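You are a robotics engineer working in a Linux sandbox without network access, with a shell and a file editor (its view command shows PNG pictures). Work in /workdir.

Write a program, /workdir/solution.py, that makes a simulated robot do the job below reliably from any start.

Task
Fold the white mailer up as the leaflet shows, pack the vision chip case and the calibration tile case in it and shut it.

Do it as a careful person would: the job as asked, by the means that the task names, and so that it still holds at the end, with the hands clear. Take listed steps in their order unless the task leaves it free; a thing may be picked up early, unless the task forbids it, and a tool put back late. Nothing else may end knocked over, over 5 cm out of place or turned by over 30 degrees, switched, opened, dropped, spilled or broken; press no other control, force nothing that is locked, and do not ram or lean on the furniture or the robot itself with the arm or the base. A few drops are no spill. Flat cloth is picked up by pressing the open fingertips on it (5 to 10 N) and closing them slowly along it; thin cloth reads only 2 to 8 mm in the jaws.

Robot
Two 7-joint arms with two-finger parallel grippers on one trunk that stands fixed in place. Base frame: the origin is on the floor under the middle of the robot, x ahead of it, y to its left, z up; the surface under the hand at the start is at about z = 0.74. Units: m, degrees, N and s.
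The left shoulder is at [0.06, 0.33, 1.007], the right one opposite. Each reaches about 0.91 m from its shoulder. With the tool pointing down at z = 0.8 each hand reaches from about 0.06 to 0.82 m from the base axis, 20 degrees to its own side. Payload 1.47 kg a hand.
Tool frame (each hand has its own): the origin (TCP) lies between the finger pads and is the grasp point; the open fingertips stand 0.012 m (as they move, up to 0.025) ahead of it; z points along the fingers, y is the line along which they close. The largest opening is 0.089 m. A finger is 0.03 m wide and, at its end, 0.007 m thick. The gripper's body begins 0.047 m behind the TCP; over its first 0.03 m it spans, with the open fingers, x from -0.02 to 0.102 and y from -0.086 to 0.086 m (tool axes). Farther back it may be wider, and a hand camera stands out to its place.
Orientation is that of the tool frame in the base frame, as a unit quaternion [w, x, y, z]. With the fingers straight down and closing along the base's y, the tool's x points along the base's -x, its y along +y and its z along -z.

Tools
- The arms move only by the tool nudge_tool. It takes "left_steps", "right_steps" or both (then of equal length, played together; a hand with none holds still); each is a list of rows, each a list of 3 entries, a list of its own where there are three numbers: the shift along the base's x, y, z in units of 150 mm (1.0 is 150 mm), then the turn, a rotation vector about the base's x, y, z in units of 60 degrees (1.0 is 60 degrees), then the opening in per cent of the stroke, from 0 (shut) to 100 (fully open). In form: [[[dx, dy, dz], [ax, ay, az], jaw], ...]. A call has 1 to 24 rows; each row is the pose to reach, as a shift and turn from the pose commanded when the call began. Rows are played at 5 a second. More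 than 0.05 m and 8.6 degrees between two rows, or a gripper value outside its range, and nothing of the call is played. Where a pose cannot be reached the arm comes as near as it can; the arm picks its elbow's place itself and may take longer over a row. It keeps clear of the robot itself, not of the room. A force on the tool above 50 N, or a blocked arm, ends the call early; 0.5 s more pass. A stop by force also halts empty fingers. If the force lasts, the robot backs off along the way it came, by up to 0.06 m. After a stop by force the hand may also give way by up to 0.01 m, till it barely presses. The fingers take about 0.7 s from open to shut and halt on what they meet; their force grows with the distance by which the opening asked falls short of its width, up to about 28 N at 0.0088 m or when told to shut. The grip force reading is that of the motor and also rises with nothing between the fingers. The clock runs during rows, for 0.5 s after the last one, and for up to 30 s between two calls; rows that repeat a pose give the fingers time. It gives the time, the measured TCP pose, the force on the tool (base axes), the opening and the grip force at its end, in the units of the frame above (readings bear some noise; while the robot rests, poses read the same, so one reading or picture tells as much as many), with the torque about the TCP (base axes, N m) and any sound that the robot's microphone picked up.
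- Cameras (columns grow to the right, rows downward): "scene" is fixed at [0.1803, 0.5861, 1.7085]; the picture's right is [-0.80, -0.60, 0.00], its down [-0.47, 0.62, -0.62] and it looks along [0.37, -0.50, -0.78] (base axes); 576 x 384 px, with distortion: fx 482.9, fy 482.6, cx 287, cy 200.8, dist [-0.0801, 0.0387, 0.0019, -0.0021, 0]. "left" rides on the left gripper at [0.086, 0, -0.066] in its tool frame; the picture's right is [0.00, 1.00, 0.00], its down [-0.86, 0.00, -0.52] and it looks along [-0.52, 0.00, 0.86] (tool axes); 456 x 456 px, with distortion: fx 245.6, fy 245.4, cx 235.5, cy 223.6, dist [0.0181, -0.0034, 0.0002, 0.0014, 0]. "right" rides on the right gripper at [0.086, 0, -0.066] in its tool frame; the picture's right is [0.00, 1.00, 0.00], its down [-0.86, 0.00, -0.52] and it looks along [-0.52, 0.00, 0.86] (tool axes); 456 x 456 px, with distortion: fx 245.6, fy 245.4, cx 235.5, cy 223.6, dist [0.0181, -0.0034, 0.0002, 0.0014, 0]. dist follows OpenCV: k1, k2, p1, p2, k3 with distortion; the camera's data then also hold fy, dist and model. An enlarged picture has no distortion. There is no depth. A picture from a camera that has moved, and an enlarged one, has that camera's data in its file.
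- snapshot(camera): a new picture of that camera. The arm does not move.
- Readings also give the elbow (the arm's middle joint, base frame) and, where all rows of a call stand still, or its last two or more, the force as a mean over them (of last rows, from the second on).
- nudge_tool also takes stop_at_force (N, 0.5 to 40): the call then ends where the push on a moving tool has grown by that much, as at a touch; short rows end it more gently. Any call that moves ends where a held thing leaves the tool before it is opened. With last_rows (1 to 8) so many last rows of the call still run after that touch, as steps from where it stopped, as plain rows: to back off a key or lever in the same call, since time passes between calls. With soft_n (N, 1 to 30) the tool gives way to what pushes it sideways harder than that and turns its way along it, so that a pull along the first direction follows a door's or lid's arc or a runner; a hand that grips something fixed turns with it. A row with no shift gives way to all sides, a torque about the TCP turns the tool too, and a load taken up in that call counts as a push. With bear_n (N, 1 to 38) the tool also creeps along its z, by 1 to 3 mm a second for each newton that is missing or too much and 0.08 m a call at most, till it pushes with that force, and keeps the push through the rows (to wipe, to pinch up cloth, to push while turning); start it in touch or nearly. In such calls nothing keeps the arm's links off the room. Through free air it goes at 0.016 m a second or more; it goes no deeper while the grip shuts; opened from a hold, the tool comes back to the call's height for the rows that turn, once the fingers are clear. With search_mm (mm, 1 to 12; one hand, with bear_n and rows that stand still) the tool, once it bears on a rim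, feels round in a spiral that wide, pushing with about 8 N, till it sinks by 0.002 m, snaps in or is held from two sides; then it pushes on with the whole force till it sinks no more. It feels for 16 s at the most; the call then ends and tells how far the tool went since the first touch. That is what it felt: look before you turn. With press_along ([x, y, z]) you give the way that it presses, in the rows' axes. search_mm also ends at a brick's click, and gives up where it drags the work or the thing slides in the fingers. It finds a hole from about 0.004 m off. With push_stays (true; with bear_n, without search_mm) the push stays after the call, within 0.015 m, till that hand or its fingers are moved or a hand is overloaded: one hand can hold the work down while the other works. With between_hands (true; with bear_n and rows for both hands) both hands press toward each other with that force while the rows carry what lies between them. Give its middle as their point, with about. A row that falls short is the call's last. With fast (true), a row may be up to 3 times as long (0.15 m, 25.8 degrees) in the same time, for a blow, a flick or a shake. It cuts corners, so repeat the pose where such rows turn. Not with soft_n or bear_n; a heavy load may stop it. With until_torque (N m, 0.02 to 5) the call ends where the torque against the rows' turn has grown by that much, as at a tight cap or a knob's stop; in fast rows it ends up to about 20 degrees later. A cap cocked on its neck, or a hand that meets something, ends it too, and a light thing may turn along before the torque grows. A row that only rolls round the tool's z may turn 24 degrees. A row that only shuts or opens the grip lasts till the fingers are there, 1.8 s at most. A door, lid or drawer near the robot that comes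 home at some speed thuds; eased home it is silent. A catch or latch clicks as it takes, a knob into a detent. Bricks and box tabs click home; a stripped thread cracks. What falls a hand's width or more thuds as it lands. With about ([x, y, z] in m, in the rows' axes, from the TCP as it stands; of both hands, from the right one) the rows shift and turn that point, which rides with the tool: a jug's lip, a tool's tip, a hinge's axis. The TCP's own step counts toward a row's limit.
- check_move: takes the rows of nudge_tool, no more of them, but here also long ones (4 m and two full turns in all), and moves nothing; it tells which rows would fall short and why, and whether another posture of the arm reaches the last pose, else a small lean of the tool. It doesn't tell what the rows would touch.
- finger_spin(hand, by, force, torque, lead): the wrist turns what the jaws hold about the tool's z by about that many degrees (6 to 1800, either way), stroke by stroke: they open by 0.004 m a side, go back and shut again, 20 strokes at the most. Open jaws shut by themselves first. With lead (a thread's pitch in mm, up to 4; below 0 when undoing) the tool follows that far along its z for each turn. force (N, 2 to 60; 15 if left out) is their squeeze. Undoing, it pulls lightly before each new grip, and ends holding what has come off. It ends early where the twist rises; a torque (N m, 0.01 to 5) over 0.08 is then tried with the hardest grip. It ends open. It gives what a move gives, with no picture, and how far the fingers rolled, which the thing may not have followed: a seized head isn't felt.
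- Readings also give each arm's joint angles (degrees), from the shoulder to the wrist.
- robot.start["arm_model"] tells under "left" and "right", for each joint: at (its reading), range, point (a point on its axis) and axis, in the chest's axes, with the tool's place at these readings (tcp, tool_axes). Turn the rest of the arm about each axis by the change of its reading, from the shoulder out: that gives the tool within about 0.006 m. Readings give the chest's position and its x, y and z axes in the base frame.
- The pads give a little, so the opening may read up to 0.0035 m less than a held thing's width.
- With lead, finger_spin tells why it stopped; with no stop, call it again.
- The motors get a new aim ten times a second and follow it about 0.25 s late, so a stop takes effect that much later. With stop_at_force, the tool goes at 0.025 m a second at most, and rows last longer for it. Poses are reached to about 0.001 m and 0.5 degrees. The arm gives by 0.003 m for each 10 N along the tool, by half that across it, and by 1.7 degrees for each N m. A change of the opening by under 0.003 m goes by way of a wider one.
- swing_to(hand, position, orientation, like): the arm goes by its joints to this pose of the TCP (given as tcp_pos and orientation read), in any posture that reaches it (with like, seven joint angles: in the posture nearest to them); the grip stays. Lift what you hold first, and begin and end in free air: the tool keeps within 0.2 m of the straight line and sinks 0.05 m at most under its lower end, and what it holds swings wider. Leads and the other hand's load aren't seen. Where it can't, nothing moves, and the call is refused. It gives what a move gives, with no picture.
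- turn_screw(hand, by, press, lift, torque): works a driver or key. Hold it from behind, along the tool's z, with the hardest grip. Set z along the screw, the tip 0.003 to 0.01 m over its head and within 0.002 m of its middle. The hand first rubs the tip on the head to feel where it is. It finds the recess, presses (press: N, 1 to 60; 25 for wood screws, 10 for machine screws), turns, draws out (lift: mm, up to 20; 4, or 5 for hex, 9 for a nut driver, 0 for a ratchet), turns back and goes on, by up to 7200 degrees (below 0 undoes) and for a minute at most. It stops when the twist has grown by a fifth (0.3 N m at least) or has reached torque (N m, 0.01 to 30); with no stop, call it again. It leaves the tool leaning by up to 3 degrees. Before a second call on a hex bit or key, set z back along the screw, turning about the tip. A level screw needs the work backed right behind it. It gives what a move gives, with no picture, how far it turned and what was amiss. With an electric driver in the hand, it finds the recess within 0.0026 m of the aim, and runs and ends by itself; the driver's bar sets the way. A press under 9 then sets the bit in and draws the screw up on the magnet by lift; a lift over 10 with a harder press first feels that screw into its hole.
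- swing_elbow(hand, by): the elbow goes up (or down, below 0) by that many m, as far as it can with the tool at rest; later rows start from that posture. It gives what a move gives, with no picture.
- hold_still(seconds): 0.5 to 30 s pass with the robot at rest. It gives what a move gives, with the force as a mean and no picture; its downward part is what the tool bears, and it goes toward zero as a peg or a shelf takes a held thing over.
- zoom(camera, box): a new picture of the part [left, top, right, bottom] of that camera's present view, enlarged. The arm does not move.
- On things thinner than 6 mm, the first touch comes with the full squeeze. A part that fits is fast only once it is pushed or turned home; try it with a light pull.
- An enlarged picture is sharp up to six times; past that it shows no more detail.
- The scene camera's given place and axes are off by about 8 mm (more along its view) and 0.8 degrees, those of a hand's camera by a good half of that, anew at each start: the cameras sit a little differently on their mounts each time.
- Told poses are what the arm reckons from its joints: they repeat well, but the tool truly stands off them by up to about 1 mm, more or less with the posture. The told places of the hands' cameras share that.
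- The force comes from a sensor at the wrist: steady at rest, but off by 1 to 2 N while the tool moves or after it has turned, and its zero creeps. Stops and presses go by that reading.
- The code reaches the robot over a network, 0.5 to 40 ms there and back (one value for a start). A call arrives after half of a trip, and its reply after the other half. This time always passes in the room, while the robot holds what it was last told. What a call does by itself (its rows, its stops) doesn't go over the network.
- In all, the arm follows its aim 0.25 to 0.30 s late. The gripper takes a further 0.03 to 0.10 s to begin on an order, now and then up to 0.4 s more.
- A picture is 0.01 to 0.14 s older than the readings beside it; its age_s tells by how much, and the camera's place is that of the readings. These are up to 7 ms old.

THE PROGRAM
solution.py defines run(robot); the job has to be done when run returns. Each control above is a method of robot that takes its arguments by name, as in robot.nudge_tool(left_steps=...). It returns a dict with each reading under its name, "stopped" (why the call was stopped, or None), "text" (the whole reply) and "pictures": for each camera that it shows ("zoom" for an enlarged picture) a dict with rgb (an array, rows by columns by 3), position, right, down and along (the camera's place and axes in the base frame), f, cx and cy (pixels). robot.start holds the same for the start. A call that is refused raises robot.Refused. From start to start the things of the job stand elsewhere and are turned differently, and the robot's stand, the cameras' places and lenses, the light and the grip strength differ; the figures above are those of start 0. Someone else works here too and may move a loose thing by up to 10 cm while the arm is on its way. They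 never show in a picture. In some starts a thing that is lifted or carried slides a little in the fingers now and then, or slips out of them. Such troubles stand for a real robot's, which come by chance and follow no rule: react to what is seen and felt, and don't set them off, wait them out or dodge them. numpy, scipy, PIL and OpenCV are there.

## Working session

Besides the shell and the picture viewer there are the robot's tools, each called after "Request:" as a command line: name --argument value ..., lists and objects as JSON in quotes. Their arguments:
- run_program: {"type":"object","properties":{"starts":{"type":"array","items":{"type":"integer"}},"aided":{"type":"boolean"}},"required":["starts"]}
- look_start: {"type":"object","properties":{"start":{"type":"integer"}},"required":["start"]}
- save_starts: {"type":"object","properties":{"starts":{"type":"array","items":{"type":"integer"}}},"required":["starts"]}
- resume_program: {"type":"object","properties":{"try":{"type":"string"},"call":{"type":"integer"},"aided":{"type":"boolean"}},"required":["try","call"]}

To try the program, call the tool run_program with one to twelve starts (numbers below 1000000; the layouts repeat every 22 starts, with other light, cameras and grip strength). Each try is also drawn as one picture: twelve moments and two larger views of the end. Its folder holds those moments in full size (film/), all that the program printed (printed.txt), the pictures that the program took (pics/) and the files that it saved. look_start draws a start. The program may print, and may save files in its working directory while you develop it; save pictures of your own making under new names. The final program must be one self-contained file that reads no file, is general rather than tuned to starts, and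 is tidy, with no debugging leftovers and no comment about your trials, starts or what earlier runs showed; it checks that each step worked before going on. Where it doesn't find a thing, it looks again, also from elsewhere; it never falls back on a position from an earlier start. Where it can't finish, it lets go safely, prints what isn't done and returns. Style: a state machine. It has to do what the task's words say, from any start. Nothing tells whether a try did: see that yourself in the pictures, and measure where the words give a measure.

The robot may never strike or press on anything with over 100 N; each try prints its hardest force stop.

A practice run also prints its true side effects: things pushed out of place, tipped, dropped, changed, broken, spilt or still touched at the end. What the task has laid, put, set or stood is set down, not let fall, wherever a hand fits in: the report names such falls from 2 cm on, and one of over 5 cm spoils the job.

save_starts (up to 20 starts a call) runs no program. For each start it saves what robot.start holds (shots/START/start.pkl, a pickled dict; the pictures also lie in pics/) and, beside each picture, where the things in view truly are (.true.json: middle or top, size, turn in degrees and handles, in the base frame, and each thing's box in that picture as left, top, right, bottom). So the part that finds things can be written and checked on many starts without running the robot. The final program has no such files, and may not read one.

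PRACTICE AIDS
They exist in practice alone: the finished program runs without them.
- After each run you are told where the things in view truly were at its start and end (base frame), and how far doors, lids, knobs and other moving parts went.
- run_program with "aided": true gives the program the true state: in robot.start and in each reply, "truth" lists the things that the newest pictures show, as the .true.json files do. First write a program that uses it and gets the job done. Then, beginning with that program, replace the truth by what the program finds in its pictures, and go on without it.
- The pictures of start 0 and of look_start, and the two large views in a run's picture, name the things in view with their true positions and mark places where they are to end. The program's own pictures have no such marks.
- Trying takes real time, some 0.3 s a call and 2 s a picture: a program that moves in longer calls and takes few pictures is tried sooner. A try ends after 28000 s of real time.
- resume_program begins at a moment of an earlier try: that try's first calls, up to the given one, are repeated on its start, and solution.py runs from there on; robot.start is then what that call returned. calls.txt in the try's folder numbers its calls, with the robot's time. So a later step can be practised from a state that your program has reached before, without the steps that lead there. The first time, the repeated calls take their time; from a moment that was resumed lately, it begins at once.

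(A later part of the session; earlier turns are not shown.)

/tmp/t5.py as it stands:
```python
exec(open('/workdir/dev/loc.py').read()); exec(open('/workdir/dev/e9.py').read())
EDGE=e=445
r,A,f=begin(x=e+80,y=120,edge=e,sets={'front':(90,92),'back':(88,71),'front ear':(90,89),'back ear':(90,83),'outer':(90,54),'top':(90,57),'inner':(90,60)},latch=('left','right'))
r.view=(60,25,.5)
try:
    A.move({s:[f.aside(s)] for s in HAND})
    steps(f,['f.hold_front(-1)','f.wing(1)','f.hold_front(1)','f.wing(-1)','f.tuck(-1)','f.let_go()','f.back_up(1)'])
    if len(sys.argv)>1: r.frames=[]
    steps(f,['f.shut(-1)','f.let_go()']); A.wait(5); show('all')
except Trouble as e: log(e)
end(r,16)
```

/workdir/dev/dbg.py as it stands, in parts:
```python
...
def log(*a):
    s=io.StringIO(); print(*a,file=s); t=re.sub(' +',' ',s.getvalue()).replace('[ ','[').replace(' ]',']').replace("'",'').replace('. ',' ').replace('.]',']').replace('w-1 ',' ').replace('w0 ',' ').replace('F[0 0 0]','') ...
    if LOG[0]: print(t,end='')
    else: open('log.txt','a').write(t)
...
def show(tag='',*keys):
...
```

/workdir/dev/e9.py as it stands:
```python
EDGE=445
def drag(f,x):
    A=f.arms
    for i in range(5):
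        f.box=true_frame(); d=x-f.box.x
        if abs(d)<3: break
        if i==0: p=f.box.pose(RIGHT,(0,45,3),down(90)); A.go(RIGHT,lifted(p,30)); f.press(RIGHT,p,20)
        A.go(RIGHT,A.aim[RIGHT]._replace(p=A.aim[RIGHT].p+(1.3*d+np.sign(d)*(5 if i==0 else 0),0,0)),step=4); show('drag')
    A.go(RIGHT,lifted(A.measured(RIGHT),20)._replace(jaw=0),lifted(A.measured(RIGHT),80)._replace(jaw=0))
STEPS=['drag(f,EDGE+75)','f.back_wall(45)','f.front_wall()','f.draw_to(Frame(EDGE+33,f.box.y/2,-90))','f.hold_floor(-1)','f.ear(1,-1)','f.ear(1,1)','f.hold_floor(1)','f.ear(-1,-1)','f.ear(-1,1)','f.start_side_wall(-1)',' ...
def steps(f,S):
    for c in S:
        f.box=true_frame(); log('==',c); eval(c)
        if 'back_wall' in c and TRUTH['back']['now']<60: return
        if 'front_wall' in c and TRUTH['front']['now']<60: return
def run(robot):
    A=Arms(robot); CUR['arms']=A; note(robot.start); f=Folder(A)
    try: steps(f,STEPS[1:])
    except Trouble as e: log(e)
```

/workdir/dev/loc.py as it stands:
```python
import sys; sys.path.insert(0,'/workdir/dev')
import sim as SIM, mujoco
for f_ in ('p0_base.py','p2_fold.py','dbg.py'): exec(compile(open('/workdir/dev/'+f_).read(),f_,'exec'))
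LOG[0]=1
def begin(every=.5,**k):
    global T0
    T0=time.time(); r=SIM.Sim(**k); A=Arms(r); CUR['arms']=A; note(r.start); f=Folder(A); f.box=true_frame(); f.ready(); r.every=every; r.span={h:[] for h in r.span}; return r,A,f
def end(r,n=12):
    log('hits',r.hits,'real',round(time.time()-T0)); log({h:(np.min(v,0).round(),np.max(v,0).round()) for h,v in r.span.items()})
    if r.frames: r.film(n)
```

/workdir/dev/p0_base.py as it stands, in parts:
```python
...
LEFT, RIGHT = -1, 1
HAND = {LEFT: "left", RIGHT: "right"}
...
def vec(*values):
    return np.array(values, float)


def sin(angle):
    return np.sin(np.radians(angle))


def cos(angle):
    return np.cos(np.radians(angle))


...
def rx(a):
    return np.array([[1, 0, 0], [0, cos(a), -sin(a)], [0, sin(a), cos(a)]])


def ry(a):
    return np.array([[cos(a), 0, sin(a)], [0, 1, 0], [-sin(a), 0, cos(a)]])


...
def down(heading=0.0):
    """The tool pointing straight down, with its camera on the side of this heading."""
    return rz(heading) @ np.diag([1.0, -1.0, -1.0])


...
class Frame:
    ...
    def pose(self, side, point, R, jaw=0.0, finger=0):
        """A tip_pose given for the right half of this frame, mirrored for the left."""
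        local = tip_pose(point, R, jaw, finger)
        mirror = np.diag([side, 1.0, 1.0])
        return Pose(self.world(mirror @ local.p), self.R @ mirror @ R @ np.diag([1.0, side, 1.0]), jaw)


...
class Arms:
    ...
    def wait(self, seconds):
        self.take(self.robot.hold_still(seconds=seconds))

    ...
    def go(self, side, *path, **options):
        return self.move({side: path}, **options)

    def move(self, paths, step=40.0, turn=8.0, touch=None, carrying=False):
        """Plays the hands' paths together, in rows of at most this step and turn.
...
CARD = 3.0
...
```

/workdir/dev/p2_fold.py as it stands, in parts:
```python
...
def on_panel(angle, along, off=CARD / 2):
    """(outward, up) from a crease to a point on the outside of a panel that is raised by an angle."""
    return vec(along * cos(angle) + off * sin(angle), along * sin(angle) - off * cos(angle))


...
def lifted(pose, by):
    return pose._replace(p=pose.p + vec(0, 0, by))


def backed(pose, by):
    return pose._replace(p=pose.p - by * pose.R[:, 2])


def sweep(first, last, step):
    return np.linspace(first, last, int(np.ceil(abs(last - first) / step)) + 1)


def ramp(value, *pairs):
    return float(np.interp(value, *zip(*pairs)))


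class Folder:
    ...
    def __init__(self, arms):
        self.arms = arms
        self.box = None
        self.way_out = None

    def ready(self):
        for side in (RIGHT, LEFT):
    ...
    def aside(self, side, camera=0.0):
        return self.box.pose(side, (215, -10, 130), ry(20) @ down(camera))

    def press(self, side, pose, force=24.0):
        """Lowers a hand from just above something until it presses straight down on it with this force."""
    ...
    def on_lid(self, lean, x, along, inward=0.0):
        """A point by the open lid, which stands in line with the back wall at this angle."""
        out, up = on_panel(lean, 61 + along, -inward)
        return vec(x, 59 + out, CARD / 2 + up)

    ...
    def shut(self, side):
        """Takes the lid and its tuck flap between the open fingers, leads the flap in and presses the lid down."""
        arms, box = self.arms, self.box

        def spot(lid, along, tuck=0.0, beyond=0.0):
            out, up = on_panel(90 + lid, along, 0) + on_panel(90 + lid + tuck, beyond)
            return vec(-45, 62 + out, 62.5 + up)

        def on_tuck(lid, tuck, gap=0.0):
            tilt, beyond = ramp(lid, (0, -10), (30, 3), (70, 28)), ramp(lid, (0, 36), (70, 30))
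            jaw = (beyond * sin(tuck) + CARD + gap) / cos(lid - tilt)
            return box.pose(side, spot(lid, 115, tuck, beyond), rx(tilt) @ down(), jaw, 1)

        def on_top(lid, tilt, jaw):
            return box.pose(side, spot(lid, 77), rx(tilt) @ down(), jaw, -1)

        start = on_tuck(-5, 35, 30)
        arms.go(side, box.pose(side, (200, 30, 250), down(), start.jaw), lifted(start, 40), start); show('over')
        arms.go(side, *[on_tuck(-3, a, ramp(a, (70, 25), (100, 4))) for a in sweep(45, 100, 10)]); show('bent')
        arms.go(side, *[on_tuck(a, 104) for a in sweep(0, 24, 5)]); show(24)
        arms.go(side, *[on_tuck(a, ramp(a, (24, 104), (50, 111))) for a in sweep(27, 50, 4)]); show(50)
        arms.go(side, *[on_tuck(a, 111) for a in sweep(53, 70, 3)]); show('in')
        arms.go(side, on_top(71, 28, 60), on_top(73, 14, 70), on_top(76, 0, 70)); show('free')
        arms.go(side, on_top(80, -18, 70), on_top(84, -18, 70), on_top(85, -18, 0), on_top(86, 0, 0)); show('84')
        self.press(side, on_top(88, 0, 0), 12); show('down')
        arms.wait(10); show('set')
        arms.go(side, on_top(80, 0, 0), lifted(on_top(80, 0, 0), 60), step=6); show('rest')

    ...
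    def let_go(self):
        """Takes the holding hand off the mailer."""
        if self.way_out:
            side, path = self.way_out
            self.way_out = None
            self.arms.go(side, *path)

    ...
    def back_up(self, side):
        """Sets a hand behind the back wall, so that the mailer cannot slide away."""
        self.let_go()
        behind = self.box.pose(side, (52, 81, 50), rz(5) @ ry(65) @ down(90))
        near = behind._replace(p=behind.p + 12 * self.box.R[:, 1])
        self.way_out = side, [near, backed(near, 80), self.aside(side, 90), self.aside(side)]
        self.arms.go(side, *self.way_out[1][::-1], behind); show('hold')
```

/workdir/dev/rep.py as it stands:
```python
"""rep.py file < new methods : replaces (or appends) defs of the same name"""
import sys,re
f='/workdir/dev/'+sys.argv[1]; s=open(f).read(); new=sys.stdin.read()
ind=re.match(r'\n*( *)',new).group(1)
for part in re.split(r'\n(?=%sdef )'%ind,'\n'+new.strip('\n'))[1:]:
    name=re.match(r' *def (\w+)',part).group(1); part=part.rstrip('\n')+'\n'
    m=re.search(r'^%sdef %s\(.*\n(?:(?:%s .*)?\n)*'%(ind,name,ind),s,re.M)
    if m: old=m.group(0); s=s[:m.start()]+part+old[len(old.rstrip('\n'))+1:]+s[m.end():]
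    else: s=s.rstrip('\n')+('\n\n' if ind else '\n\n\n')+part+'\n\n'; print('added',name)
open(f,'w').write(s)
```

View /workdir/view/a.png

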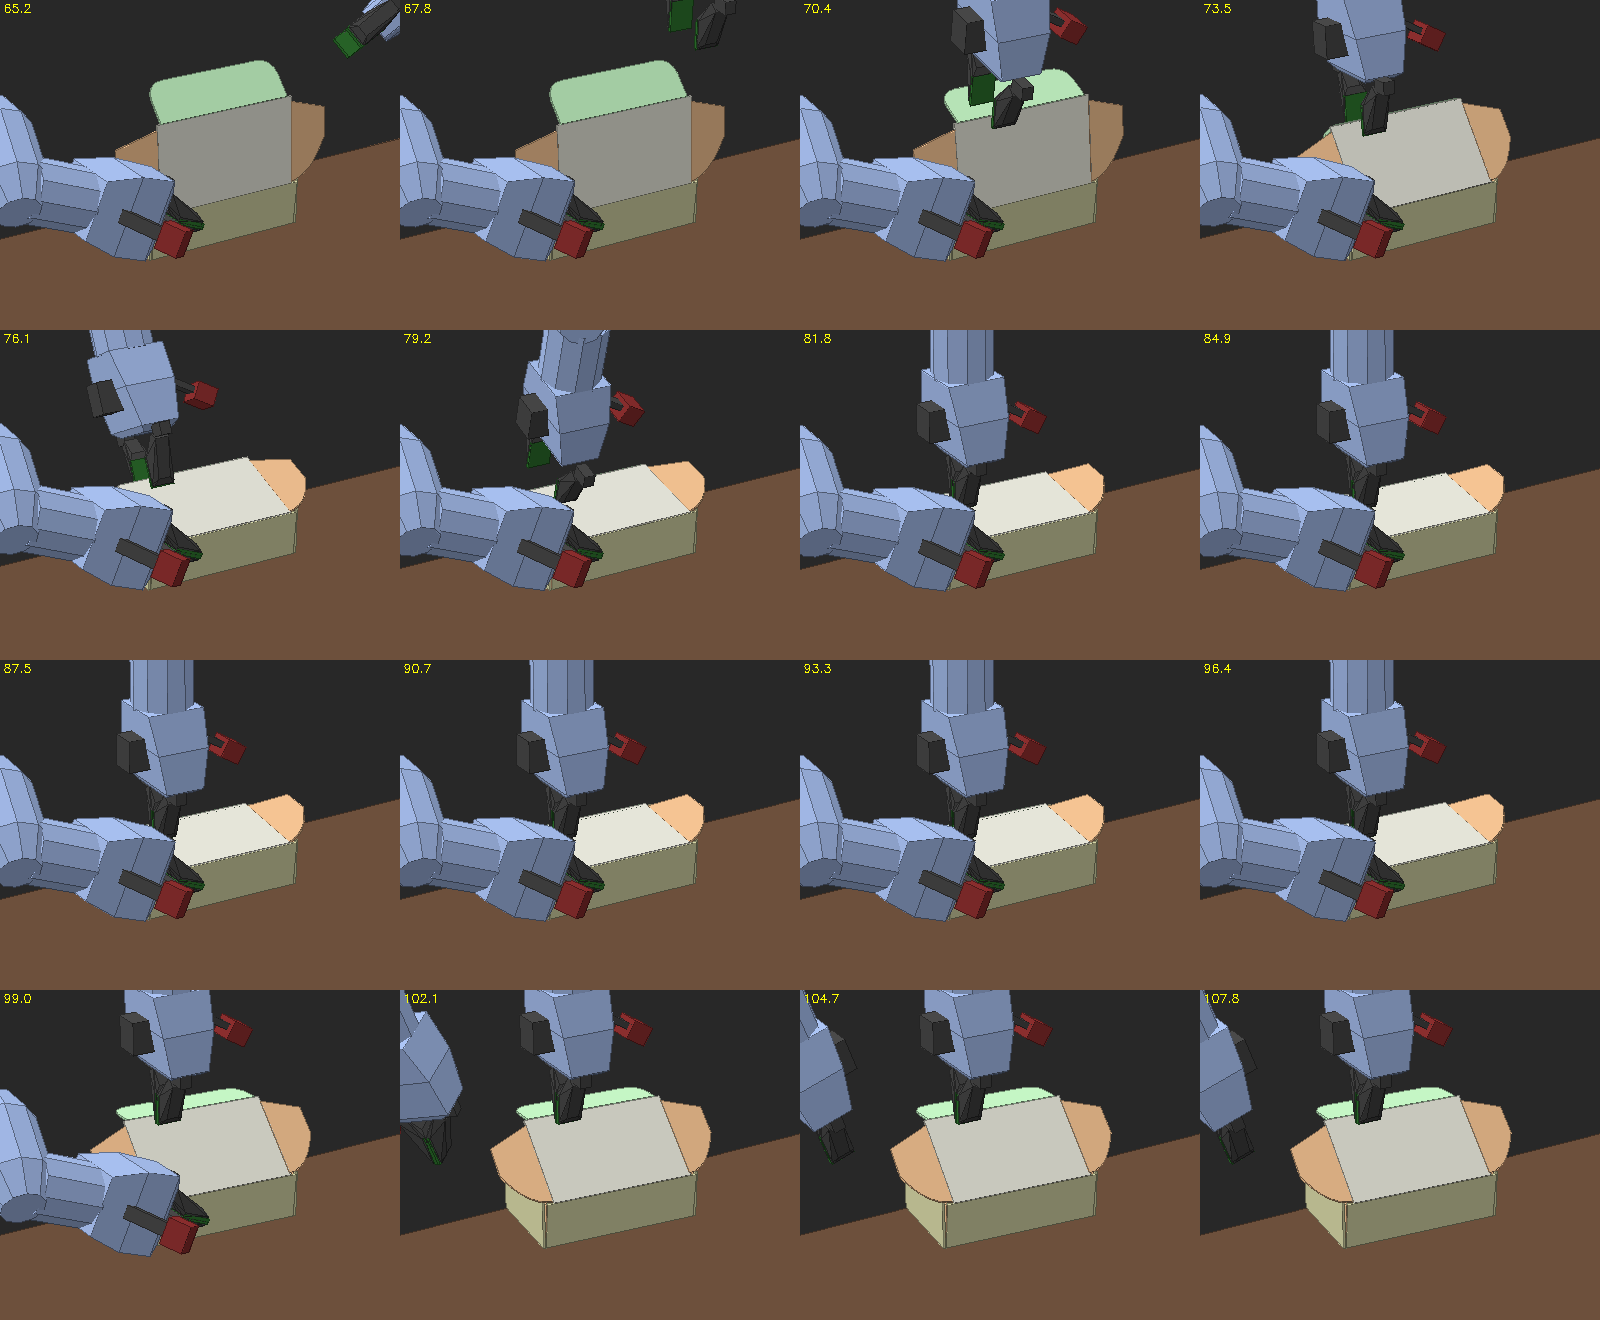

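```bash
cd /workdir && python3 dev/rep.py p2_fold.py <<'E'
    def on_tuck(self, side, angle=0.0, jaw=0.0):
        along, inward = on_panel(angle, 30, 0)
        return self.box.pose(side, self.on_lid(86, 52, 115 + along, inward), rx(angle - 4) @ ry(80) @ down(), jaw)

    def hold_tuck(self, side):
        """Takes the upright lid by its tuck flap and holds the mailer down through it."""
        self.let_go()
        wide = self.on_tuck(side, jaw=60)
        self.way_out = side, [self.on_tuck(side), wide, backed(wide, 90), self.box.pose(side, (230, 40, 190), ry(60) @ down()),
                              self.aside(side)]
        self.arms.go(side, *self.way_out[1][::-1]); show('pinch')
        self.arms.go(side, lifted(self.on_tuck(side), -4)); show('hold')

    def tuck(self, side):
        """Creases the held tuck flap no further than needed: its spring will keep the lid shut."""
        arms = self.arms
        arms.go(side, *[lifted(self.on_tuck(side, a), -3) for a in sweep(0, 60, 8)]); show(60)
        arms.go(side, *[lifted(self.on_tuck(side, a), -3) for a in sweep(60, 120, 8)]); show(120)
        loose = self.on_tuck(side, 60, 30)
        self.way_out = side, [self.on_tuck(side, a) for a in sweep(112, 60, 8)] + [loose, backed(loose, 130), self.aside(side)]
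        self.let_go(); show('rest')
E
sed -i 's/ramp(lid, (0, -10), (30, 3), (70, 28))/ramp(lid, (0, -4), (30, 5), (70, 28))/; s/on_tuck(-5, 35, 30)/on_tuck(-5, 45, 30)/; s/sweep(45, 100, 10)/sweep(55, 100, 10)/' dev/p2_fold.py
sed -i "s/'f.hold_front(-1)','f.wing(1)','f.hold_front(1)','f.wing(-1)','f.tuck(-1)','f.let_go()'/'f.hold_tuck(-1)','f.wing(1)','f.hold_tuck(1)','f.wing(-1)','f.tuck(1)'/" /tmp/t5.py; python3 /tmp/t5.py 1
```

```text
added on_tuck
added hold_tuck
== f.hold_tuck(-1)
pinch 10.9 l[-50 78 207] F[-2.6 0.5 4.8] r[217 -5 130]  @520,122,-90 back=84 front=90 lbe=90 lfe=90 li=90 lo=90 lt=90 rbe=90 rfe=90 ri=90 ro=90 rt=90
hold 11.6 l[-51 72 206]w3 F[0.4 0.9 4] r[215 -13 130]  @528,120,-90 back=85 lid=2
== f.wing(1)
90 15.6 l[-51 72 206]w3 F[-1.4 0.1 4.4] r[105 55 121]w50 F[2.5 0.6 0] @527,121,-90 rw=85
wing 17.5 l[-51 73 206]w3 F[-3.5 0.7 4.2] r[67 61 120]w18 F[2.9 -0.1 -0.6] @528,123,-90 rw=155
rest 25.6 l[-51 80 203]w2 F[0.1 -0.5 -0.2] r[184 66 166]w50  @518,121,-90 lid=-0 rw=96 tuck=2
== f.hold_tuck(1)
pinch 33.5 l[-212 -2 130]  r[50 77 207] F[-0.7 -1.6 0.5] @517,123,-90 
hold 34.2 l[-210 1 130]  r[52 80 205]w3 F[-0.2 0.1 3.9] @514,125,-90 back=84
== f.wing(-1)
90 38.2 l[-106 54 121]w50 F[-2.3 -0.7 -0.9] r[51 82 203]w3 F[2.2 0.5 0.9] @512,122,-90 lw=85
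wing 40.1 l[-73 65 121]w20 F[-4.7 2.4 0.3] r[48 80 203]w-0 F[4.3 -3.4 -0.1] @513,118,-89 tilt1 lw=151
rest 48.2 l[-190 56 166]w50  r[46 77 203] F[1.2 0.8 -0.2] @516,118,-89 tilt1 lw=93 lid=1 tuck=1
== f.tuck(1)
60 52.2 l[-226 -157 130]  r[49 -98 192]w2 F[-0.3 -0.4 1] @662,114,-90 tilt35 back=92 lid=20
120 54.5 l[-228 -259 130]  r[48 -202 160] F[-0.1 1 -1.3] @763,113,-90 tilt110 back=84 lid=8 tuck=4
rest 60.0 l[-232 -112 130]  r[207 -108 130]  @616,108,-90 tilt130 tuck=0
== f.back_up(1)
hold 64.3 l[-232 -112 130]  r[52 81 50]  @616,108,-90 tilt130 
== f.shut(-1)
 ! 67.8 [left hand out of reach 0.010 [19 65 12 10 -11 109 112]]
over 67.8 l[39 62 198]w58  r[52 81 50]  @616,108,-90 tilt130 
 ! 69.9 [left hand out of reach 0.006 [21 55 4 34 -2 94 114]]
bent 69.9 l[45 53 173]w42  r[52 81 50]  @616,108,-90 tilt130 
 ! 71.0 [left hand out of reach 0.095 [24 80 2 -3 -1 112 114], force over 50 N]
a move was force over 50 N
hits {} real 19
{left: (([-50., 4., 1., -3., -4., 56., 51]), ([25., 89., 36., 127., 67., 117., 115])), right: (([-36., 8., 5., 64., 11., 35., -96]), ([15., 81., 66., 125., 84., 57., 99]))}
```

```bash
cd /workdir && python3 - <<'E'
import re
s=open('dev/p2_fold.py').read()
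s=s.replace("self.way_out = None\n\n    def ready","self.way_out = {}\n\n    def ready")
s=re.sub(r"self\.way_out = (side|LEFT), ",r"self.way_out[\1] = ",s).replace("self.way_out[1][::-1]","self.way_out[side][::-1]")
s=s.replace("        self.let_go()\n","        self.let_go(side)\n").replace("self.let_go(); show","self.let_go(side); show")
open('dev/p2_fold.py','w').write(s)
E
python3 dev/rep.py p2_fold.py <<'E'
    def let_go(self, *sides):
        """Takes holding hands off the mailer."""
        paths = {side: self.way_out.pop(side) for side in sides or HAND if side in self.way_out}
        if paths:
            self.arms.move(paths)
E
sed -i "s/'f.wing(1)','f.hold_tuck(1)','f.wing(-1)','f.tuck(1)','f.back_up(1)'/'f.wing(1)','f.let_go()','f.hold_tuck(1)','f.wing(-1)','f.hold_front(-1)','f.tuck(1)','f.back_up(1)','f.let_go(-1)'/" /tmp/t5.py; python3 /tmp/t5.py 1 | tail -24
```

```text
hold 53.1 l[-39 -59 30]w3 F[-8.8 -11.3 25.5] r[47 74 202]w-0 F[10.5 1.1 0.1] @521,116,-89 tilt2 tuck=-1
== f.tuck(1)
60 55.4 l[-39 -59 29]w3 F[3.2 -1.8 9.4] r[47 46 191] F[-2.9 -1.7 -3.5] @520,114,-90 tilt2 lid=5 tuck=55
120 57.7 l[-35 -64 40]w10 F[-1.3 2.1 11.4] r[64 8 174]w12 F[9.3 -19.5 35] @546,131,-81 tilt5 back=80 front=83 li=92 lt=88 lid=30 ri=92 rt=88 rw=94 tuck=70
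rest 63.2 l[-40 -59 27]w3 F[-1.1 -3.1 6.8] r[214 -3 130]  @517,115,-90 tilt1 front=91 lid=12 rw=97 tuck=38
== f.back_up(1)
hold 67.2 l[-40 -59 27]w3 F[-1.1 -2.9 6.5] r[52 82 51] F[-0.7 1.6 -0.1] @517,114,-90 tilt2 
== f.let_go(-1)
== f.shut(-1)
over 72.4 l[45 79 204]w58  r[52 85 50]  @513,116,-91 
bent 74.1 l[45 57 178]w43 F[-1.2 -1.4 7.6] r[51 87 50] F[-0.1 0.5 -0.4] @512,115,-91 tilt3 lid=24 tuck=62
24 75.8 l[45 9 152]w39 F[-0.2 -3.9 6.3] r[51 89 50] F[0.3 1.8 -1.3] @511,114,-91 tilt4 lid=51 tuck=63
50 77.7 l[45 -27 113]w40 F[0.2 -6.5 3.8] r[52 84 51] F[-0.6 5.2 -1.2] @519,113,-91 lid=72
in 79.6 l[45 -37 80]w42 F[0.3 -5.5 1.6] r[51 84 50] F[-0.3 5 -1.1] @520,113,-92 lid=90 tuck=57
 ! 81.4 [left hand out of reach 0.011 [32 7 -0 140 -58 17 175]]
free 81.4 l[45 -47 83]w70 F[-0.6 -0.6 1.7] r[50 85 50]  @514,115,-92 lid=85 tuck=38
84 83.5 l[45 -4 70] F[-0 -1.1 1.9] r[47 96 50]  @505,115,-94 lid=94 tuck=32
down 90.5 l[45 -6 67] F[-0.1 -3.3 13.1] r[45 96 50]  @505,114,-94 lid=97 tuck=16
set 100.5 l[45 -9 65] F[-0.1 -6.2 13.3] r[44 95 50]  @506,114,-94 front=84 tuck=6
rest 103.8 l[44 4 137]  r[40 102 50]  @501,115,-97 lid=64 tuck=33
== f.let_go()
all 112.6 l[44 4 137]  r[213 31 130]  @501,115,-97 back=81 front=84 lbe=90 lfe=90 li=91 lo=89 lt=89 lw=93 lid=64 rbe=90 rfe=90 ri=91 ro=89 rt=89 rw=96 tuck=33
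hits {(left palm, tuck): (56.4, 45.8)} real 30
{left: (([-49., 4., 1., 79., -55., 17., 51]), ([31., 43., 36., 140., 67., 84., 172])), right: (([-36., 8., 5., 91., 16., 31., -95]), ([15., 67., 66., 125., 82., 57., 99]))}
```

```bash
cd /workdir && python3 dev/rep.py p2_fold.py <<'E'
    def on_tuck(self, side, angle=56.0, jaw=0.0):
        along, inward = on_panel(angle, 32, 0)
        return self.box.pose(side, self.on_lid(86, 62, 115 + along, inward), rx(angle - 4) @ ry(85) @ down(), jaw)

    def hold_tuck(self, side):
        """Steadies the upright lid by its creased tuck flap."""
        self.let_go(side)
        loose = self.on_tuck(side, jaw=24)
        self.way_out[side] = [self.on_tuck(side), loose, backed(loose, 110), self.aside(side)]
        self.arms.go(side, *self.way_out[side][::-1]); show('pinch')

    def tuck(self, side):
        """Creases the tuck flap and keeps hold of it. It has to stay springy to keep the lid shut."""
        arms = self.arms
        wide, loose = self.on_tuck(side, 0, 60), self.on_tuck(side, jaw=24)
        arms.go(side, self.aside(side), backed(wide, 100), wide, self.on_tuck(side, 0)); show('pinch')
        self.way_out[side] = [loose, backed(loose, 110), self.aside(side)]
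        arms.go(side, *[self.on_tuck(side, a) for a in sweep(0, 122, 8)]); show(120)
        arms.go(side, *[self.on_tuck(side, a) for a in sweep(114, 56, 8)]); show('back')
E
sed -i "s/'f.hold_tuck(-1)','f.wing(1)'.*'f.let_go(-1)'/'f.hold_front(1)','f.tuck(-1)','f.let_go(1)','f.wing(1)','f.hold_tuck(1)','f.let_go(-1)','f.wing(-1)','f.let_go()','f.back_up(1)'/" /tmp/t5.py; sed -i "s/f.box=true_frame(); log('==',c)/f.box=f.box if f.way_out else true_frame(); log('==',c)/" dev/e9.py;  python3 /tmp/t5.py 1
```

```text
== f.hold_front(1)
pinch 10.1 l[-215 -10 130]  r[38 -59 32]w3 F[-0.1 0 0.2] @525,120,-90 back=84 front=90 lbe=90 lfe=90 li=90 lo=89 lt=90 rbe=90 rfe=90 ri=90 ro=89 rt=90
hold 11.0 l[-213 -14 130]  r[38 -59 32]w3 F[3.1 -3 10] @528,122,-90 
== f.tuck(-1)
pinch 14.3 l[-60 70 209]w3 F[-0.5 0.3 0.3] r[38 -59 32]w3 F[1.6 -2.5 8.4] @528,123,-90 tilt1 lid=2
120 18.2 l[-60 40 166]w3 F[-1.5 -1.6 6.8] r[38 -59 32]w3 F[-0 0.7 6.3] @529,122,-90 lw=-23 lid=8 tuck=116
back 20.5 l[-58 43 195]w3 F[-0.1 0.5 -4.2] r[38 -59 32]w3 F[0.5 -1.4 7.3] @528,124,-90 tilt2 back=88 lw=-0 lid=1 tuck=51
== f.let_go(1)
== f.wing(1)
90 26.8 l[-78 89 196]w2 F[-0.9 -0.1 0.8] r[83 122 121]w50 F[0.4 0.7 -0.3] @471,119,-99 tilt9 back=84 lid=-2 rw=10 tuck=67
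wing 28.7 l[-51 83 196] F[-3.5 -1.3 -0.5] r[84 105 118]w18 F[3.3 -0 -0.8] @488,141,-93 tilt5 rw=23 tuck=65
rest 36.8 l[-47 57 197]w-0 F[-2.5 1.3 2.6] r[197 91 166]w50  @510,141,-96 tilt4 lid=1 rw=10 tuck=55
== f.hold_tuck(1)
pinch 42.4 l[-33 57 197]w-0 F[-8.3 -1.3 -0.9] r[93 54 196] F[9.1 1.9 1.6] @515,147,-88 tilt3 
== f.let_go(-1)
== f.wing(-1)
90 49.9 l[-74 114 122]w51 F[-8.2 1.6 5.1] r[91 59 196] F[5.6 -0.9 1] @492,124,-74 lw=4 tuck=57
wing 51.8 l[-64 131 126]w17 F[-23 7 16.7] r[89 91 194] F[18.3 -2.6 2.6] @479,119,-81 tilt16 lw=12 lid=10 tuck=55
rest 59.9 l[-132 147 166]w50  r[87 37 197]  @502,122,-66 lw=3 lid=4 tuck=59
== f.let_go()
== f.back_up(1)
 ! 70.2 [right hand out of reach 0.005 [2 86 53 29 10 88 -14]]
hold 70.2 l[-189 98 130]  r[52 83 50] F[0 0.1 0] @500,123,-66 
== f.shut(-1)
over 73.1 l[45 81 204]w58  r[52 83 50] F[0 0.1 0] @500,123,-66 
bent 74.8 l[45 54 175]w43 F[-1.5 -0.6 3.5] r[51 82 50] F[0.1 0.1 -0.1] @503,125,-68 lid=7 tuck=93
24 76.5 l[46 10 151]w39 F[-1.6 -1.2 4.6] r[51 83 50]  @500,122,-66 back=92 lid=20 rw=8 tuck=109
50 78.4 l[46 -22 117]w41 F[-1.7 -3.2 7.6] r[50 78 50]  @505,122,-66 lw=1 lid=44 rw=4
 ! 80.4 [left hand out of reach 0.023 [36 9 0 128 -33 37 175]]
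in 80.4 l[47 -35 91]w45 F[-13 -10.8 32.4] r[48 74 50] F[2.2 4.4 -1.2] @515,122,-68 li=88 lt=92 lw=-7 lid=62 ri=88 rt=92 rw=-6 tuck=103
 ! 82.0 [left hand out of reach 0.027 [93 19 -55 133 -23 26 175]]
free 82.0 l[48 -54 86]w70 F[1 0.9 4.4] r[48 74 51] F[0.1 1.1 0.4] @511,125,-68 lw=-12 lid=72 rw=-12 tuck=66
84 84.1 l[46 -10 73] F[-0.4 1.1 4.9] r[45 84 50]  @503,122,-70 lw=-15 lid=82 rw=-16 tuck=63
down 89.0 l[46 -10 67] F[-1.3 0.7 14.8] r[44 84 50]  @503,122,-70 lw=-17 lid=86 rw=-18 tuck=56
set 99.0 l[46 -10 67] F[-0.8 0.8 14.4] r[44 84 50]  @503,121,-70 
rest 102.3 l[44 13 137]  r[35 107 50]  @485,115,-76 lw=1 lid=42 rw=4
== f.let_go()
 ! 104.6 [right hand out of reach 0.005 [6 90 53 19 9 93 -14], force over 50 N]
a move was force over 50 N
hits {(left palm, left wing): (17.1, 8.3), (right link1, right wing): (27.1, 30.4), (left link-1, left wing): (49.2, 27.5), (right box, right wing): (69.7, 1.2), (right palm, right wing): (69.8, 1.3)} real 29
{left: (([-56., 5., -43., 86., -32., 29., -81]), ([81., 48., 46., 131., 68., 87., 175])), right: (([-33., 8., 5., -3., -3., 32., -17]), ([34., 98., 51., 123., 86., 123., 126]))}
```

```bash
cd /workdir && python3 - <<'E'
s=open('dev/p2_fold.py').read()
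i=s.index("    def on_tuck(self"); s=s[:i].rstrip()+"\n"
open('dev/p2_fold.py','w').write(s)
E
python3 dev/rep.py p2_fold.py <<'E'
    def tuck(self, side):
        """Creases the tuck flap no further than needed: its spring will keep the lid shut."""
        arms, box = self.arms, self.box

        def pinch(angle, jaw=0.0):
            along, inward = on_panel(angle, 32, 0)
            return box.pose(side, self.on_lid(87, 66, 115 + along, inward), rx(angle - 3) @ ry(74) @ down(180), jaw)

        arms.go(side, self.aside(side, 90), self.aside(side, 180), backed(pinch(0, 60), 100), pinch(0, 60), pinch(0)); show('pinch')
        arms.go(side, *[pinch(a) for a in sweep(0, 122, 8)]); show(120)
        arms.go(side, *[pinch(a) for a in sweep(114, 60, 8)], pinch(60, 30), backed(pinch(60, 30), 120)); show('rest')

    def wing(self, side):
        """Pushes a wing round with the back of a finger and then squeezes it toward the lid."""
        arms, box = self.arms, self.box

        def pusher(angle, lean=None):
            lean = lean or ramp(angle, (60, 95), (110, 86))
            out, inward = on_panel(angle, 40, ramp(angle, (0, 12), (100, 1.5)))
            jaw = ramp(angle, (100, 60), (130, inward + 1.5))
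            return box.pose(side, self.on_lid(lean, 92 + out + ramp(angle, (0, 0), (60, 6.5)), 46, inward),
                            rx(lean - 90) @ ry(80) @ down(180), jaw, -1)

        arms.go(side, backed(pusher(0, 76), 70), pusher(0, 76))
        arms.go(side, *[pusher(a) for a in sweep(0, 45, 15)]); show(45)
        arms.go(side, *[pusher(a) for a in sweep(60, 90, 15)]); show(90)
        arms.go(side, *[pusher(a) for a in sweep(100, 158, 10)]); show('wing')
        arms.wait(self.SET_TIME)
        arms.go(side, *[pusher(a) for a in sweep(145, 75, 15)], backed(pusher(75), 90)); show('rest')
        arms.go(side, *[self.aside(side, camera) for camera in (180, 90, 0)])

    def shut(self, side):
        """Takes the lid and its tuck flap between the open fingers, leads the flap in and presses the lid down."""
        arms, box = self.arms, self.box

        def spot(lid, along, tuck=0.0, beyond=0.0):
            out, up = on_panel(90 + lid, along, 0) + on_panel(90 + lid + tuck, beyond)
            return vec(-45, 62 + out, 62.5 + up)

        def on_tuck(lid, tuck, gap=0.0):
            tilt, beyond = ramp(lid, (0, -4), (70, 12)), ramp(lid, (0, 36), (70, 30))
            jaw = (beyond * sin(tuck) + CARD + gap) / cos(lid - tilt)
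            return box.pose(side, spot(lid, 115, tuck, beyond), rx(tilt) @ down(180), jaw, -1)

        def on_top(lid, along, jaw):
            return box.pose(side, spot(lid, along), down(180), jaw, 1)

        start = on_tuck(-5, 45, 30)
        arms.go(side, box.pose(side, (215, 10, 200), down(90)), box.pose(side, (180, 30, 260), down(180), start.jaw),
                lifted(start, 40), start); show('over')
        arms.go(side, *[on_tuck(-3, a, ramp(a, (70, 25), (100, 4))) for a in sweep(55, 100, 10)]); show('bent')
        arms.go(side, *[on_tuck(a, 104) for a in sweep(0, 24, 5)]); show(24)
        arms.go(side, *[on_tuck(a, ramp(a, (24, 104), (50, 111))) for a in sweep(27, 50, 4)]); show(50)
        arms.go(side, *[on_tuck(a, 111) for a in sweep(53, 70, 3)]); show('in')
        arms.go(side, on_top(71, 54, 86)); show('free')
        arms.go(side, *[on_top(a, 54, 86) for a in sweep(74, 90, 4)]); show('90')
        arms.wait(self.SET_TIME)
        arms.go(side, on_top(80, 54, 86), on_top(83, 100, 0)); show('off')
        self.press(side, on_top(89, 100, 0), 12); show('down')
        arms.wait(self.SET_TIME); show('set')
        arms.go(side, on_top(83, 100, 0), lifted(on_top(83, 100, 0), 60)); show('rest')
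E
sed -i "s/'f.hold_front(1)','f.tuck(-1)'.*'f.back_up(1)'/'f.hold_front(1)','f.tuck(-1)','f.wing(-1)','f.let_go()','f.hold_front(-1)','A.go(1,f.aside(1,90),f.aside(1,180))','f.wing(1)','f.back_up(1)','f.let_go(-1)'/" /tmp/t5.py;  python3 /tmp/t5.py 1
```

```text
== f.hold_front(1)
pinch 10.1 l[-215 -10 130]  r[38 -59 32]w3 F[-0.1 0 0.2] @525,120,-90 back=84 front=90 lbe=90 lfe=90 li=90 lo=89 lt=90 rbe=90 rfe=90 ri=90 ro=89 rt=90
hold 11.0 l[-213 -14 130]  r[38 -59 32]w3 F[3.1 -3 10] @528,122,-90 
== f.tuck(-1)
pinch 16.9 l[-63 67 209]w3 F[0.1 0.5 -0.2] r[38 -59 32]w3 F[-0.1 1.8 6.1] @528,123,-90 tilt1 back=86 lid=2 tuck=-2
 ! 19.6 [left hand out of reach 0.114 [-45 23 35 121 73 72 -175], force over 50 N]
a move was force over 50 N
hits {} real 3
{left: (([-75., 5., 2., 104., 24., 48., -175]), ([-12., 50., 70., 127., 62., 82., 66])), right: (([15., 8., 5., 112., 8., 32., 93]), ([34., 29., 10., 123., 26., 45., 126]))}
```

```bash
cd /workdir && python3 - <<'E'
s=open('dev/p2_fold.py').read()
s=s.replace("rx(angle - 3) @ ry(74) @ down(180), jaw)","rx(angle - 3) @ ry(74) @ down(), jaw)").replace("arms.go(side, self.aside(side, 90), self.aside(side, 180), backed(pinch(0, 60), 100)","arms.go(side, self.aside(side), backed(pinch(0, 60), 100)")
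s=s.replace("        arms.go(side, backed(pusher(0, 76), 70), pusher(0, 76))","        arms.go(side, *[self.aside(side, camera) for camera in (0, 90, 180)], backed(pusher(0, 76), 70), pusher(0, 76))")
open('dev/p2_fold.py','w').write(s)
E
sed -i "s/'A.go(1,f.aside(1,90),f.aside(1,180))',//" /tmp/t5.py;  python3 /tmp/t5.py
```

```text
== f.hold_front(1)
pinch 10.1 l[-215 -10 130]  r[38 -59 32]w3 F[-0.1 0 0.2] @525,120,-90 back=84 front=90 lbe=90 lfe=90 li=90 lo=89 lt=90 rbe=90 rfe=90 ri=90 ro=89 rt=90
hold 11.0 l[-213 -14 130]  r[38 -59 32]w3 F[3.1 -3 10] @528,122,-90 
== f.tuck(-1)
pinch 13.9 l[-63 66 209]w3 F[-0.3 0.3 0.3] r[38 -59 32]w3 F[1.2 -1.1 7.9] @528,123,-90 tilt1 back=86 lid=2
120 17.8 l[-64 37 163]w3 F[-1.5 -0.6 4] r[38 -59 32]w3 F[0.9 -1.9 7.6] @529,122,-90 lid=6 tuck=118
rest 20.7 l[-179 9 213]w30  r[38 -59 32]w3 F[1.1 -2 8.1] @528,122,-90 tilt1 back=84 lid=0 tuck=58
== f.wing(-1)
45 30.6 l[-127 58 109]w60 F[-0.6 2.6 -0.3] r[38 -59 31]w3 F[1.6 -2.1 8] @527,124,-89 tilt2 back=92 lw=38 lid=6
90 31.7 l[-101 46 108]w60 F[-2.5 0.4 -0.6] r[38 -59 31]w3 F[0.5 0.7 6.7] @529,122,-90 tilt2 lw=83 lid=0
wing 33.6 l[-69 55 108]w18 F[-5.9 0.7 0.2] r[38 -59 31]w3 F[3 -1.5 8.9] @530,120,-91 tilt1 back=88 lw=152 lid=-2
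rest 41.9 l[-199 43 124]w60  r[38 -59 32]w3 F[2.1 -2.3 8.8] @528,122,-90 tilt1 back=84 lw=94 lid=0
== f.let_go()
== f.hold_front(-1)
pinch 51.7 l[-38 -59 32]w3 F[0.1 0 0] r[215 -10 130]  @525,120,-90 
hold 52.6 l[-38 -59 32]w3 F[-4.1 -12.2 28.6] r[214 -13 130]  @529,119,-90 tilt1 
== f.wing(1)
45 60.0 l[-38 -59 31]w3 F[-1 -7.7 20] r[129 54 109]w60 F[0.9 2.2 -0.3] @530,118,-90 tilt2 back=92 lid=6 rw=39
90 61.1 l[-38 -59 31]w3 F[0.9 -0.9 14.1] r[101 45 108]w60 F[2.3 0.3 -0.2] @531,118,-90 tilt2 lid=-0 rw=84
wing 63.0 l[-38 -59 31]w3 F[-1 -2.3 14.9] r[68 55 108]w18 F[5.9 0.8 0.2] @533,121,-89 back=89 rw=152
rest 71.3 l[-38 -60 31]w3 F[-0.8 -1.4 14.7] r[201 39 124]w60  @532,120,-90 tilt1 back=86 rw=94
== f.back_up(1)
hold 80.5 l[-38 -60 31]w3 F[-0.5 -1.2 13.7] r[52 75 51] F[-0.6 1.4 0.6] @532,120,-90 tilt1 back=89
== f.let_go(-1)
== f.shut(-1)
over 90.0 l[45 79 204]w58  r[52 81 50]  @525,121,-90 back=84
bent 91.7 l[45 55 175]w43 F[-0.7 -0.5 2.8] r[52 82 50]  @524,121,-90 lid=2 tuck=97
24 93.4 l[45 9 151]w39 F[-1.5 -0.8 4.1] r[52 82 50]  @524,121,-90 back=92 lid=17 tuck=108
50 95.3 l[46 -19 114]w46 F[-0.9 -3.3 7.2] r[51 77 50]  @530,120,-90 lid=44
in 97.2 l[46 -30 81]w60 F[-0.5 -7.1 7.4] r[52 74 51] F[-1.1 4.9 -1.1] @536,118,-90 lid=67 tuck=97
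free 98.1 l[46 -36 84]w86 F[-0.4 1.3 2.6] r[50 75 50]  @533,120,-91 tuck=66
90 99.6 l[46 -40 66]w86 F[-1.5 -1.8 4.7] r[50 75 50]  @533,120,-91 lid=86
off 106.5 l[46 -57 74]w-0 F[0.3 -3.3 1] r[54 74 51] F[-0.4 3.5 -0.9] @541,118,-91 lid=84
down 110.7 l[46 -57 67] F[-1.1 -11.5 17.9] r[54 74 51] F[-0.1 10.5 -2.2] @543,116,-91 lid=87 tuck=44
set 116.7 l[46 -57 67] F[-0 -9.1 15.8] r[54 74 52] F[1.1 9.7 -1.1] @544,116,-91 
rest 117.8 l[46 -39 136]  r[47 80 50]  @529,120,-93 lid=56 tuck=56
== f.let_go()
all 126.6 l[46 -39 136]  r[215 -3 130]  @530,120,-93 back=84 front=92 lbe=90 lfe=90 li=90 lo=90 lt=90 lw=94 lid=54 rbe=90 rfe=90 ri=90 ro=90 rt=90 rw=94 tuck=57
hits {(left palm, left wing): (17.4, 0.5)} real 31
{left: (([-68., 4., 2., 76., -15., 27., -137]), ([26., 65., 53., 139., 80., 86., 99])), right: (([-52., 8., 5., 86., 8., 32., -145]), ([34., 64., 62., 123., 63., 60., 126]))}
```

```bash
cd /workdir && sed -i 's/(52, 81, 50)/(52, 77, 50)/; s/(24, 104), (50, 111)/(24, 104), (50, 121)/; s/on_tuck(a, 111) for a in sweep(53, 70, 3)/on_tuck(a, ramp(a, (64, 121), (71, 114))) for a in sweep(53, 71, 3)/; s/on_top(71, 54, 86)/on_top(72, 54, 86)/' dev/p2_fold.py
cat > /tmp/t6.py <<'E'
exec(open('/workdir/dev/loc.py').read()); exec(open('/workdir/dev/e9.py').read())
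EDGE=e=445
r,A,f=begin(x=e+80,y=120,edge=e,sets={'front':(90,92),'back':(88,71),'front ear':(90,89),'back ear':(90,83),'outer':(90,54),'top':(90,57),'inner':(90,60),'tuck':58,'wing':92},latch=('left','right'))
r.view=(90,10,.4)
try:
    A.move({s:[f.aside(s)] for s in HAND})
    steps(f,['f.back_up(1)']); r.frames=[]
    steps(f,['f.shut(-1)','f.let_go()']); A.wait(5); show('all')
except Trouble as e: log(e)
end(r,16)
E
python3 /tmp/t6.py
```

```text
== f.back_up(1)
hold 11.8 l[-214 -11 130]  r[51 81 50] F[-0.1 0.1 0] @522,121,-91 back=84 front=90 lbe=90 lfe=90 li=90 lo=90 lt=90 lw=92 rbe=90 rfe=90 ri=90 ro=90 rt=90 rw=92 tuck=58
== f.shut(-1)
over 19.0 l[44 83 204]w58  r[51 81 50] F[-0.1 0.1 0] @522,121,-91 
bent 20.7 l[44 59 175]w43 F[-0.8 -0.5 3.2] r[51 82 50]  @521,120,-91 tuck=97
24 22.4 l[45 13 151]w39 F[-1.7 -0.9 4.5] r[51 82 50]  @521,120,-91 back=92 lid=16 tuck=112
50 24.3 l[45 -13 113]w42 F[-0.6 -3.2 7.9] r[51 74 50] F[-0.3 0.6 -0.3] @528,118,-90 lid=42 tuck=119
in 26.2 l[45 -22 80]w60 F[-0.8 -6.1 7.8] r[51 75 51] F[-1.5 4.7 -0.9] @531,118,-90 lid=66 tuck=109
free 27.1 l[45 -31 84]w87 F[-0.3 1.4 2.9] r[50 76 50]  @527,119,-91 front=86 tuck=70
90 28.6 l[45 -35 67]w86 F[-1.3 -2.4 5.7] r[50 75 50]  @528,118,-91 front=90 lid=85 tuck=64
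off 35.5 l[45 -36 82]w42 F[-1.4 -4 9.3] r[51 75 50]  @526,119,-90 lid=74 tuck=92
down 41.1 l[46 -48 67] F[-4.3 -10 28.3] r[53 74 52] F[-0.4 9.3 -1.4] @537,115,-90 lid=87 tuck=45
set 47.1 l[46 -48 67] F[-3 -7.8 26.2] r[53 74 52] F[-0.1 9.4 -1.3] @537,115,-90 
rest 48.2 l[45 -35 136]  r[47 80 50]  @525,118,-93 lid=56 tuck=60
== f.let_go()
all 57.1 l[45 -35 136]  r[214 0 130]  @525,118,-93 back=84 front=91 lbe=90 lfe=90 li=90 lo=90 lt=90 lw=92 lid=55 rbe=90 rfe=90 ri=90 ro=90 rt=90 rw=92 tuck=61
hits {} real 12
{left: (([-12., 3., 2., 76., -14., 30., -86]), ([28., 30., 13., 128., 24., 78., 66])), right: (([-6., 8., 5., 93., 23., 44., -39]), ([15., 54., 34., 123., 59., 45., 94]))}
```

```bash
cd /workdir && cat >> /tmp/t6.py <<'E'
E
sed -i 's/^    steps(f,\[.f.shut(-1).*/    r.every=.25; sh=r.shot; r.shot=lambda:(sh(),23<r.d.time<28 and log(round(r.d.time,2),{k:round(v) for k,v in r.angles().items() if k in ("lid","back","tuck","front")})); steps(f,["f.shut(-1)","f.let_go()"]); A.wait(5); show("all"); r.frames=r.frames[44:60]/' /tmp/t6.py; sed -i 's/r.view=(90,10,.4)/r.view=(-60,20,.35)/' /tmp/t6.py; python3 /tmp/t6.py | grep '{f'
```

```text
23.2 {front: 90, back: 91, lid: 28, tuck: 117}
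23.46 {front: 90, back: 91, lid: 33, tuck: 118}
23.72 {front: 90, back: 91, lid: 39, tuck: 118}
23.98 {front: 90, back: 91, lid: 42, tuck: 119}
24.24 {front: 90, back: 91, lid: 42, tuck: 119}
24.5 {front: 90, back: 91, lid: 44, tuck: 119}
24.76 {front: 90, back: 91, lid: 48, tuck: 118}
25.02 {front: 90, back: 91, lid: 54, tuck: 116}
25.28 {front: 90, back: 91, lid: 58, tuck: 115}
25.54 {front: 90, back: 91, lid: 61, tuck: 112}
25.8 {front: 90, back: 91, lid: 65, tuck: 109}
26.06 {front: 90, back: 91, lid: 65, tuck: 109}
26.32 {front: 87, back: 91, lid: 63, tuck: 102}
26.58 {front: 86, back: 91, lid: 61, tuck: 79}
26.84 {front: 86, back: 91, lid: 65, tuck: 70}
27.1 {front: 86, back: 91, lid: 65, tuck: 70}
27.36 {front: 86, back: 91, lid: 67, tuck: 70}
27.62 {front: 86, back: 91, lid: 72, tuck: 70}
27.88 {front: 86, back: 91, lid: 79, tuck: 70}
```

```bash
cd /workdir && sed -i 's/ramp(a, (64, 121), (71, 114))) for a in sweep(53, 71, 3)/ramp(a, (66, 121), (76, 112))) for a in sweep(53, 76, 3)/; s/on_top(72, 54, 86)/on_top(80, 54, 86)/; s/sweep(74, 90, 4)/sweep(83, 92, 3)/; s/ramp(lid, (0, 36), (70, 30))/ramp(lid, (0, 36), (76, 28))/; s/ramp(lid, (0, -4), (70, 12))/ramp(lid, (0, -4), (76, 14))/; s/on_top(80, 54, 86), on_top(83, 100, 0)/on_top(82, 54, 86), on_top(86, 100, 0)/' dev/p2_fold.py; python3 /tmp/t6.py | grep -v '^2.*{f'
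```

```text
== f.back_up(1)
hold 11.8 l[-214 -11 130]  r[51 81 50] F[-0.1 0.1 0] @522,121,-91 back=84 front=90 lbe=90 lfe=90 li=90 lo=90 lt=90 lw=92 rbe=90 rfe=90 ri=90 ro=90 rt=90 rw=92 tuck=58
== f.shut(-1)
over 19.0 l[44 83 204]w58  r[51 81 50] F[-0.1 0.1 0] @522,121,-91 
bent 20.7 l[44 59 175]w43 F[-0.8 -0.5 3.2] r[51 82 50]  @521,120,-91 tuck=97
24 22.4 l[45 13 152]w39 F[-1.7 -0.9 4.5] r[51 82 50]  @521,120,-91 back=92 lid=16 tuck=111
50 24.3 l[45 -13 114]w41 F[-0.8 -3.1 8.1] r[51 74 50] F[-0.3 0.5 -0.2] @528,118,-90 lid=42 tuck=119
in 26.6 l[45 -24 73]w63 F[-0.7 -6.7 7.2] r[51 75 51] F[-1.3 5.5 -1.1] @532,117,-90 lid=71 tuck=105
free 27.5 l[44 -31 78]w87 F[-0.6 2.3 4.8] r[49 76 50]  @527,118,-91 front=83 tuck=98
90 28.8 l[44 -34 65]w87 F[-0.6 0.6 4] r[49 76 50]  @527,118,-91 lid=86 tuck=92
off 35.7 l[44 -39 71]  r[49 76 50]  @527,118,-91 
down 39.9 l[44 -37 59] F[-1.3 -1.4 10.5] r[48 76 50]  @527,118,-91 back=90 lid=93 tuck=86
set 45.9 l[44 -37 59] F[-0.8 -0.7 9.8] r[48 76 50]  @527,118,-91 
rest 47.0 l[44 -38 136]  r[48 76 50]  @527,118,-91 
== f.let_go()
all 55.9 l[44 -38 136]  r[213 -8 130]  @527,118,-91 back=90 front=83 lbe=90 lfe=90 li=90 lo=89 lt=90 lw=92 lid=93 rbe=90 rfe=90 ri=90 ro=90 rt=90 rw=92 tuck=86
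hits {} real 13
{left: (([-12., 3., 2., 76., -17., 27., -86]), ([29., 30., 13., 129., 24., 78., 66])), right: (([-6., 8., 5., 93., 23., 44., -39]), ([15., 54., 34., 123., 59., 45., 94]))}
```

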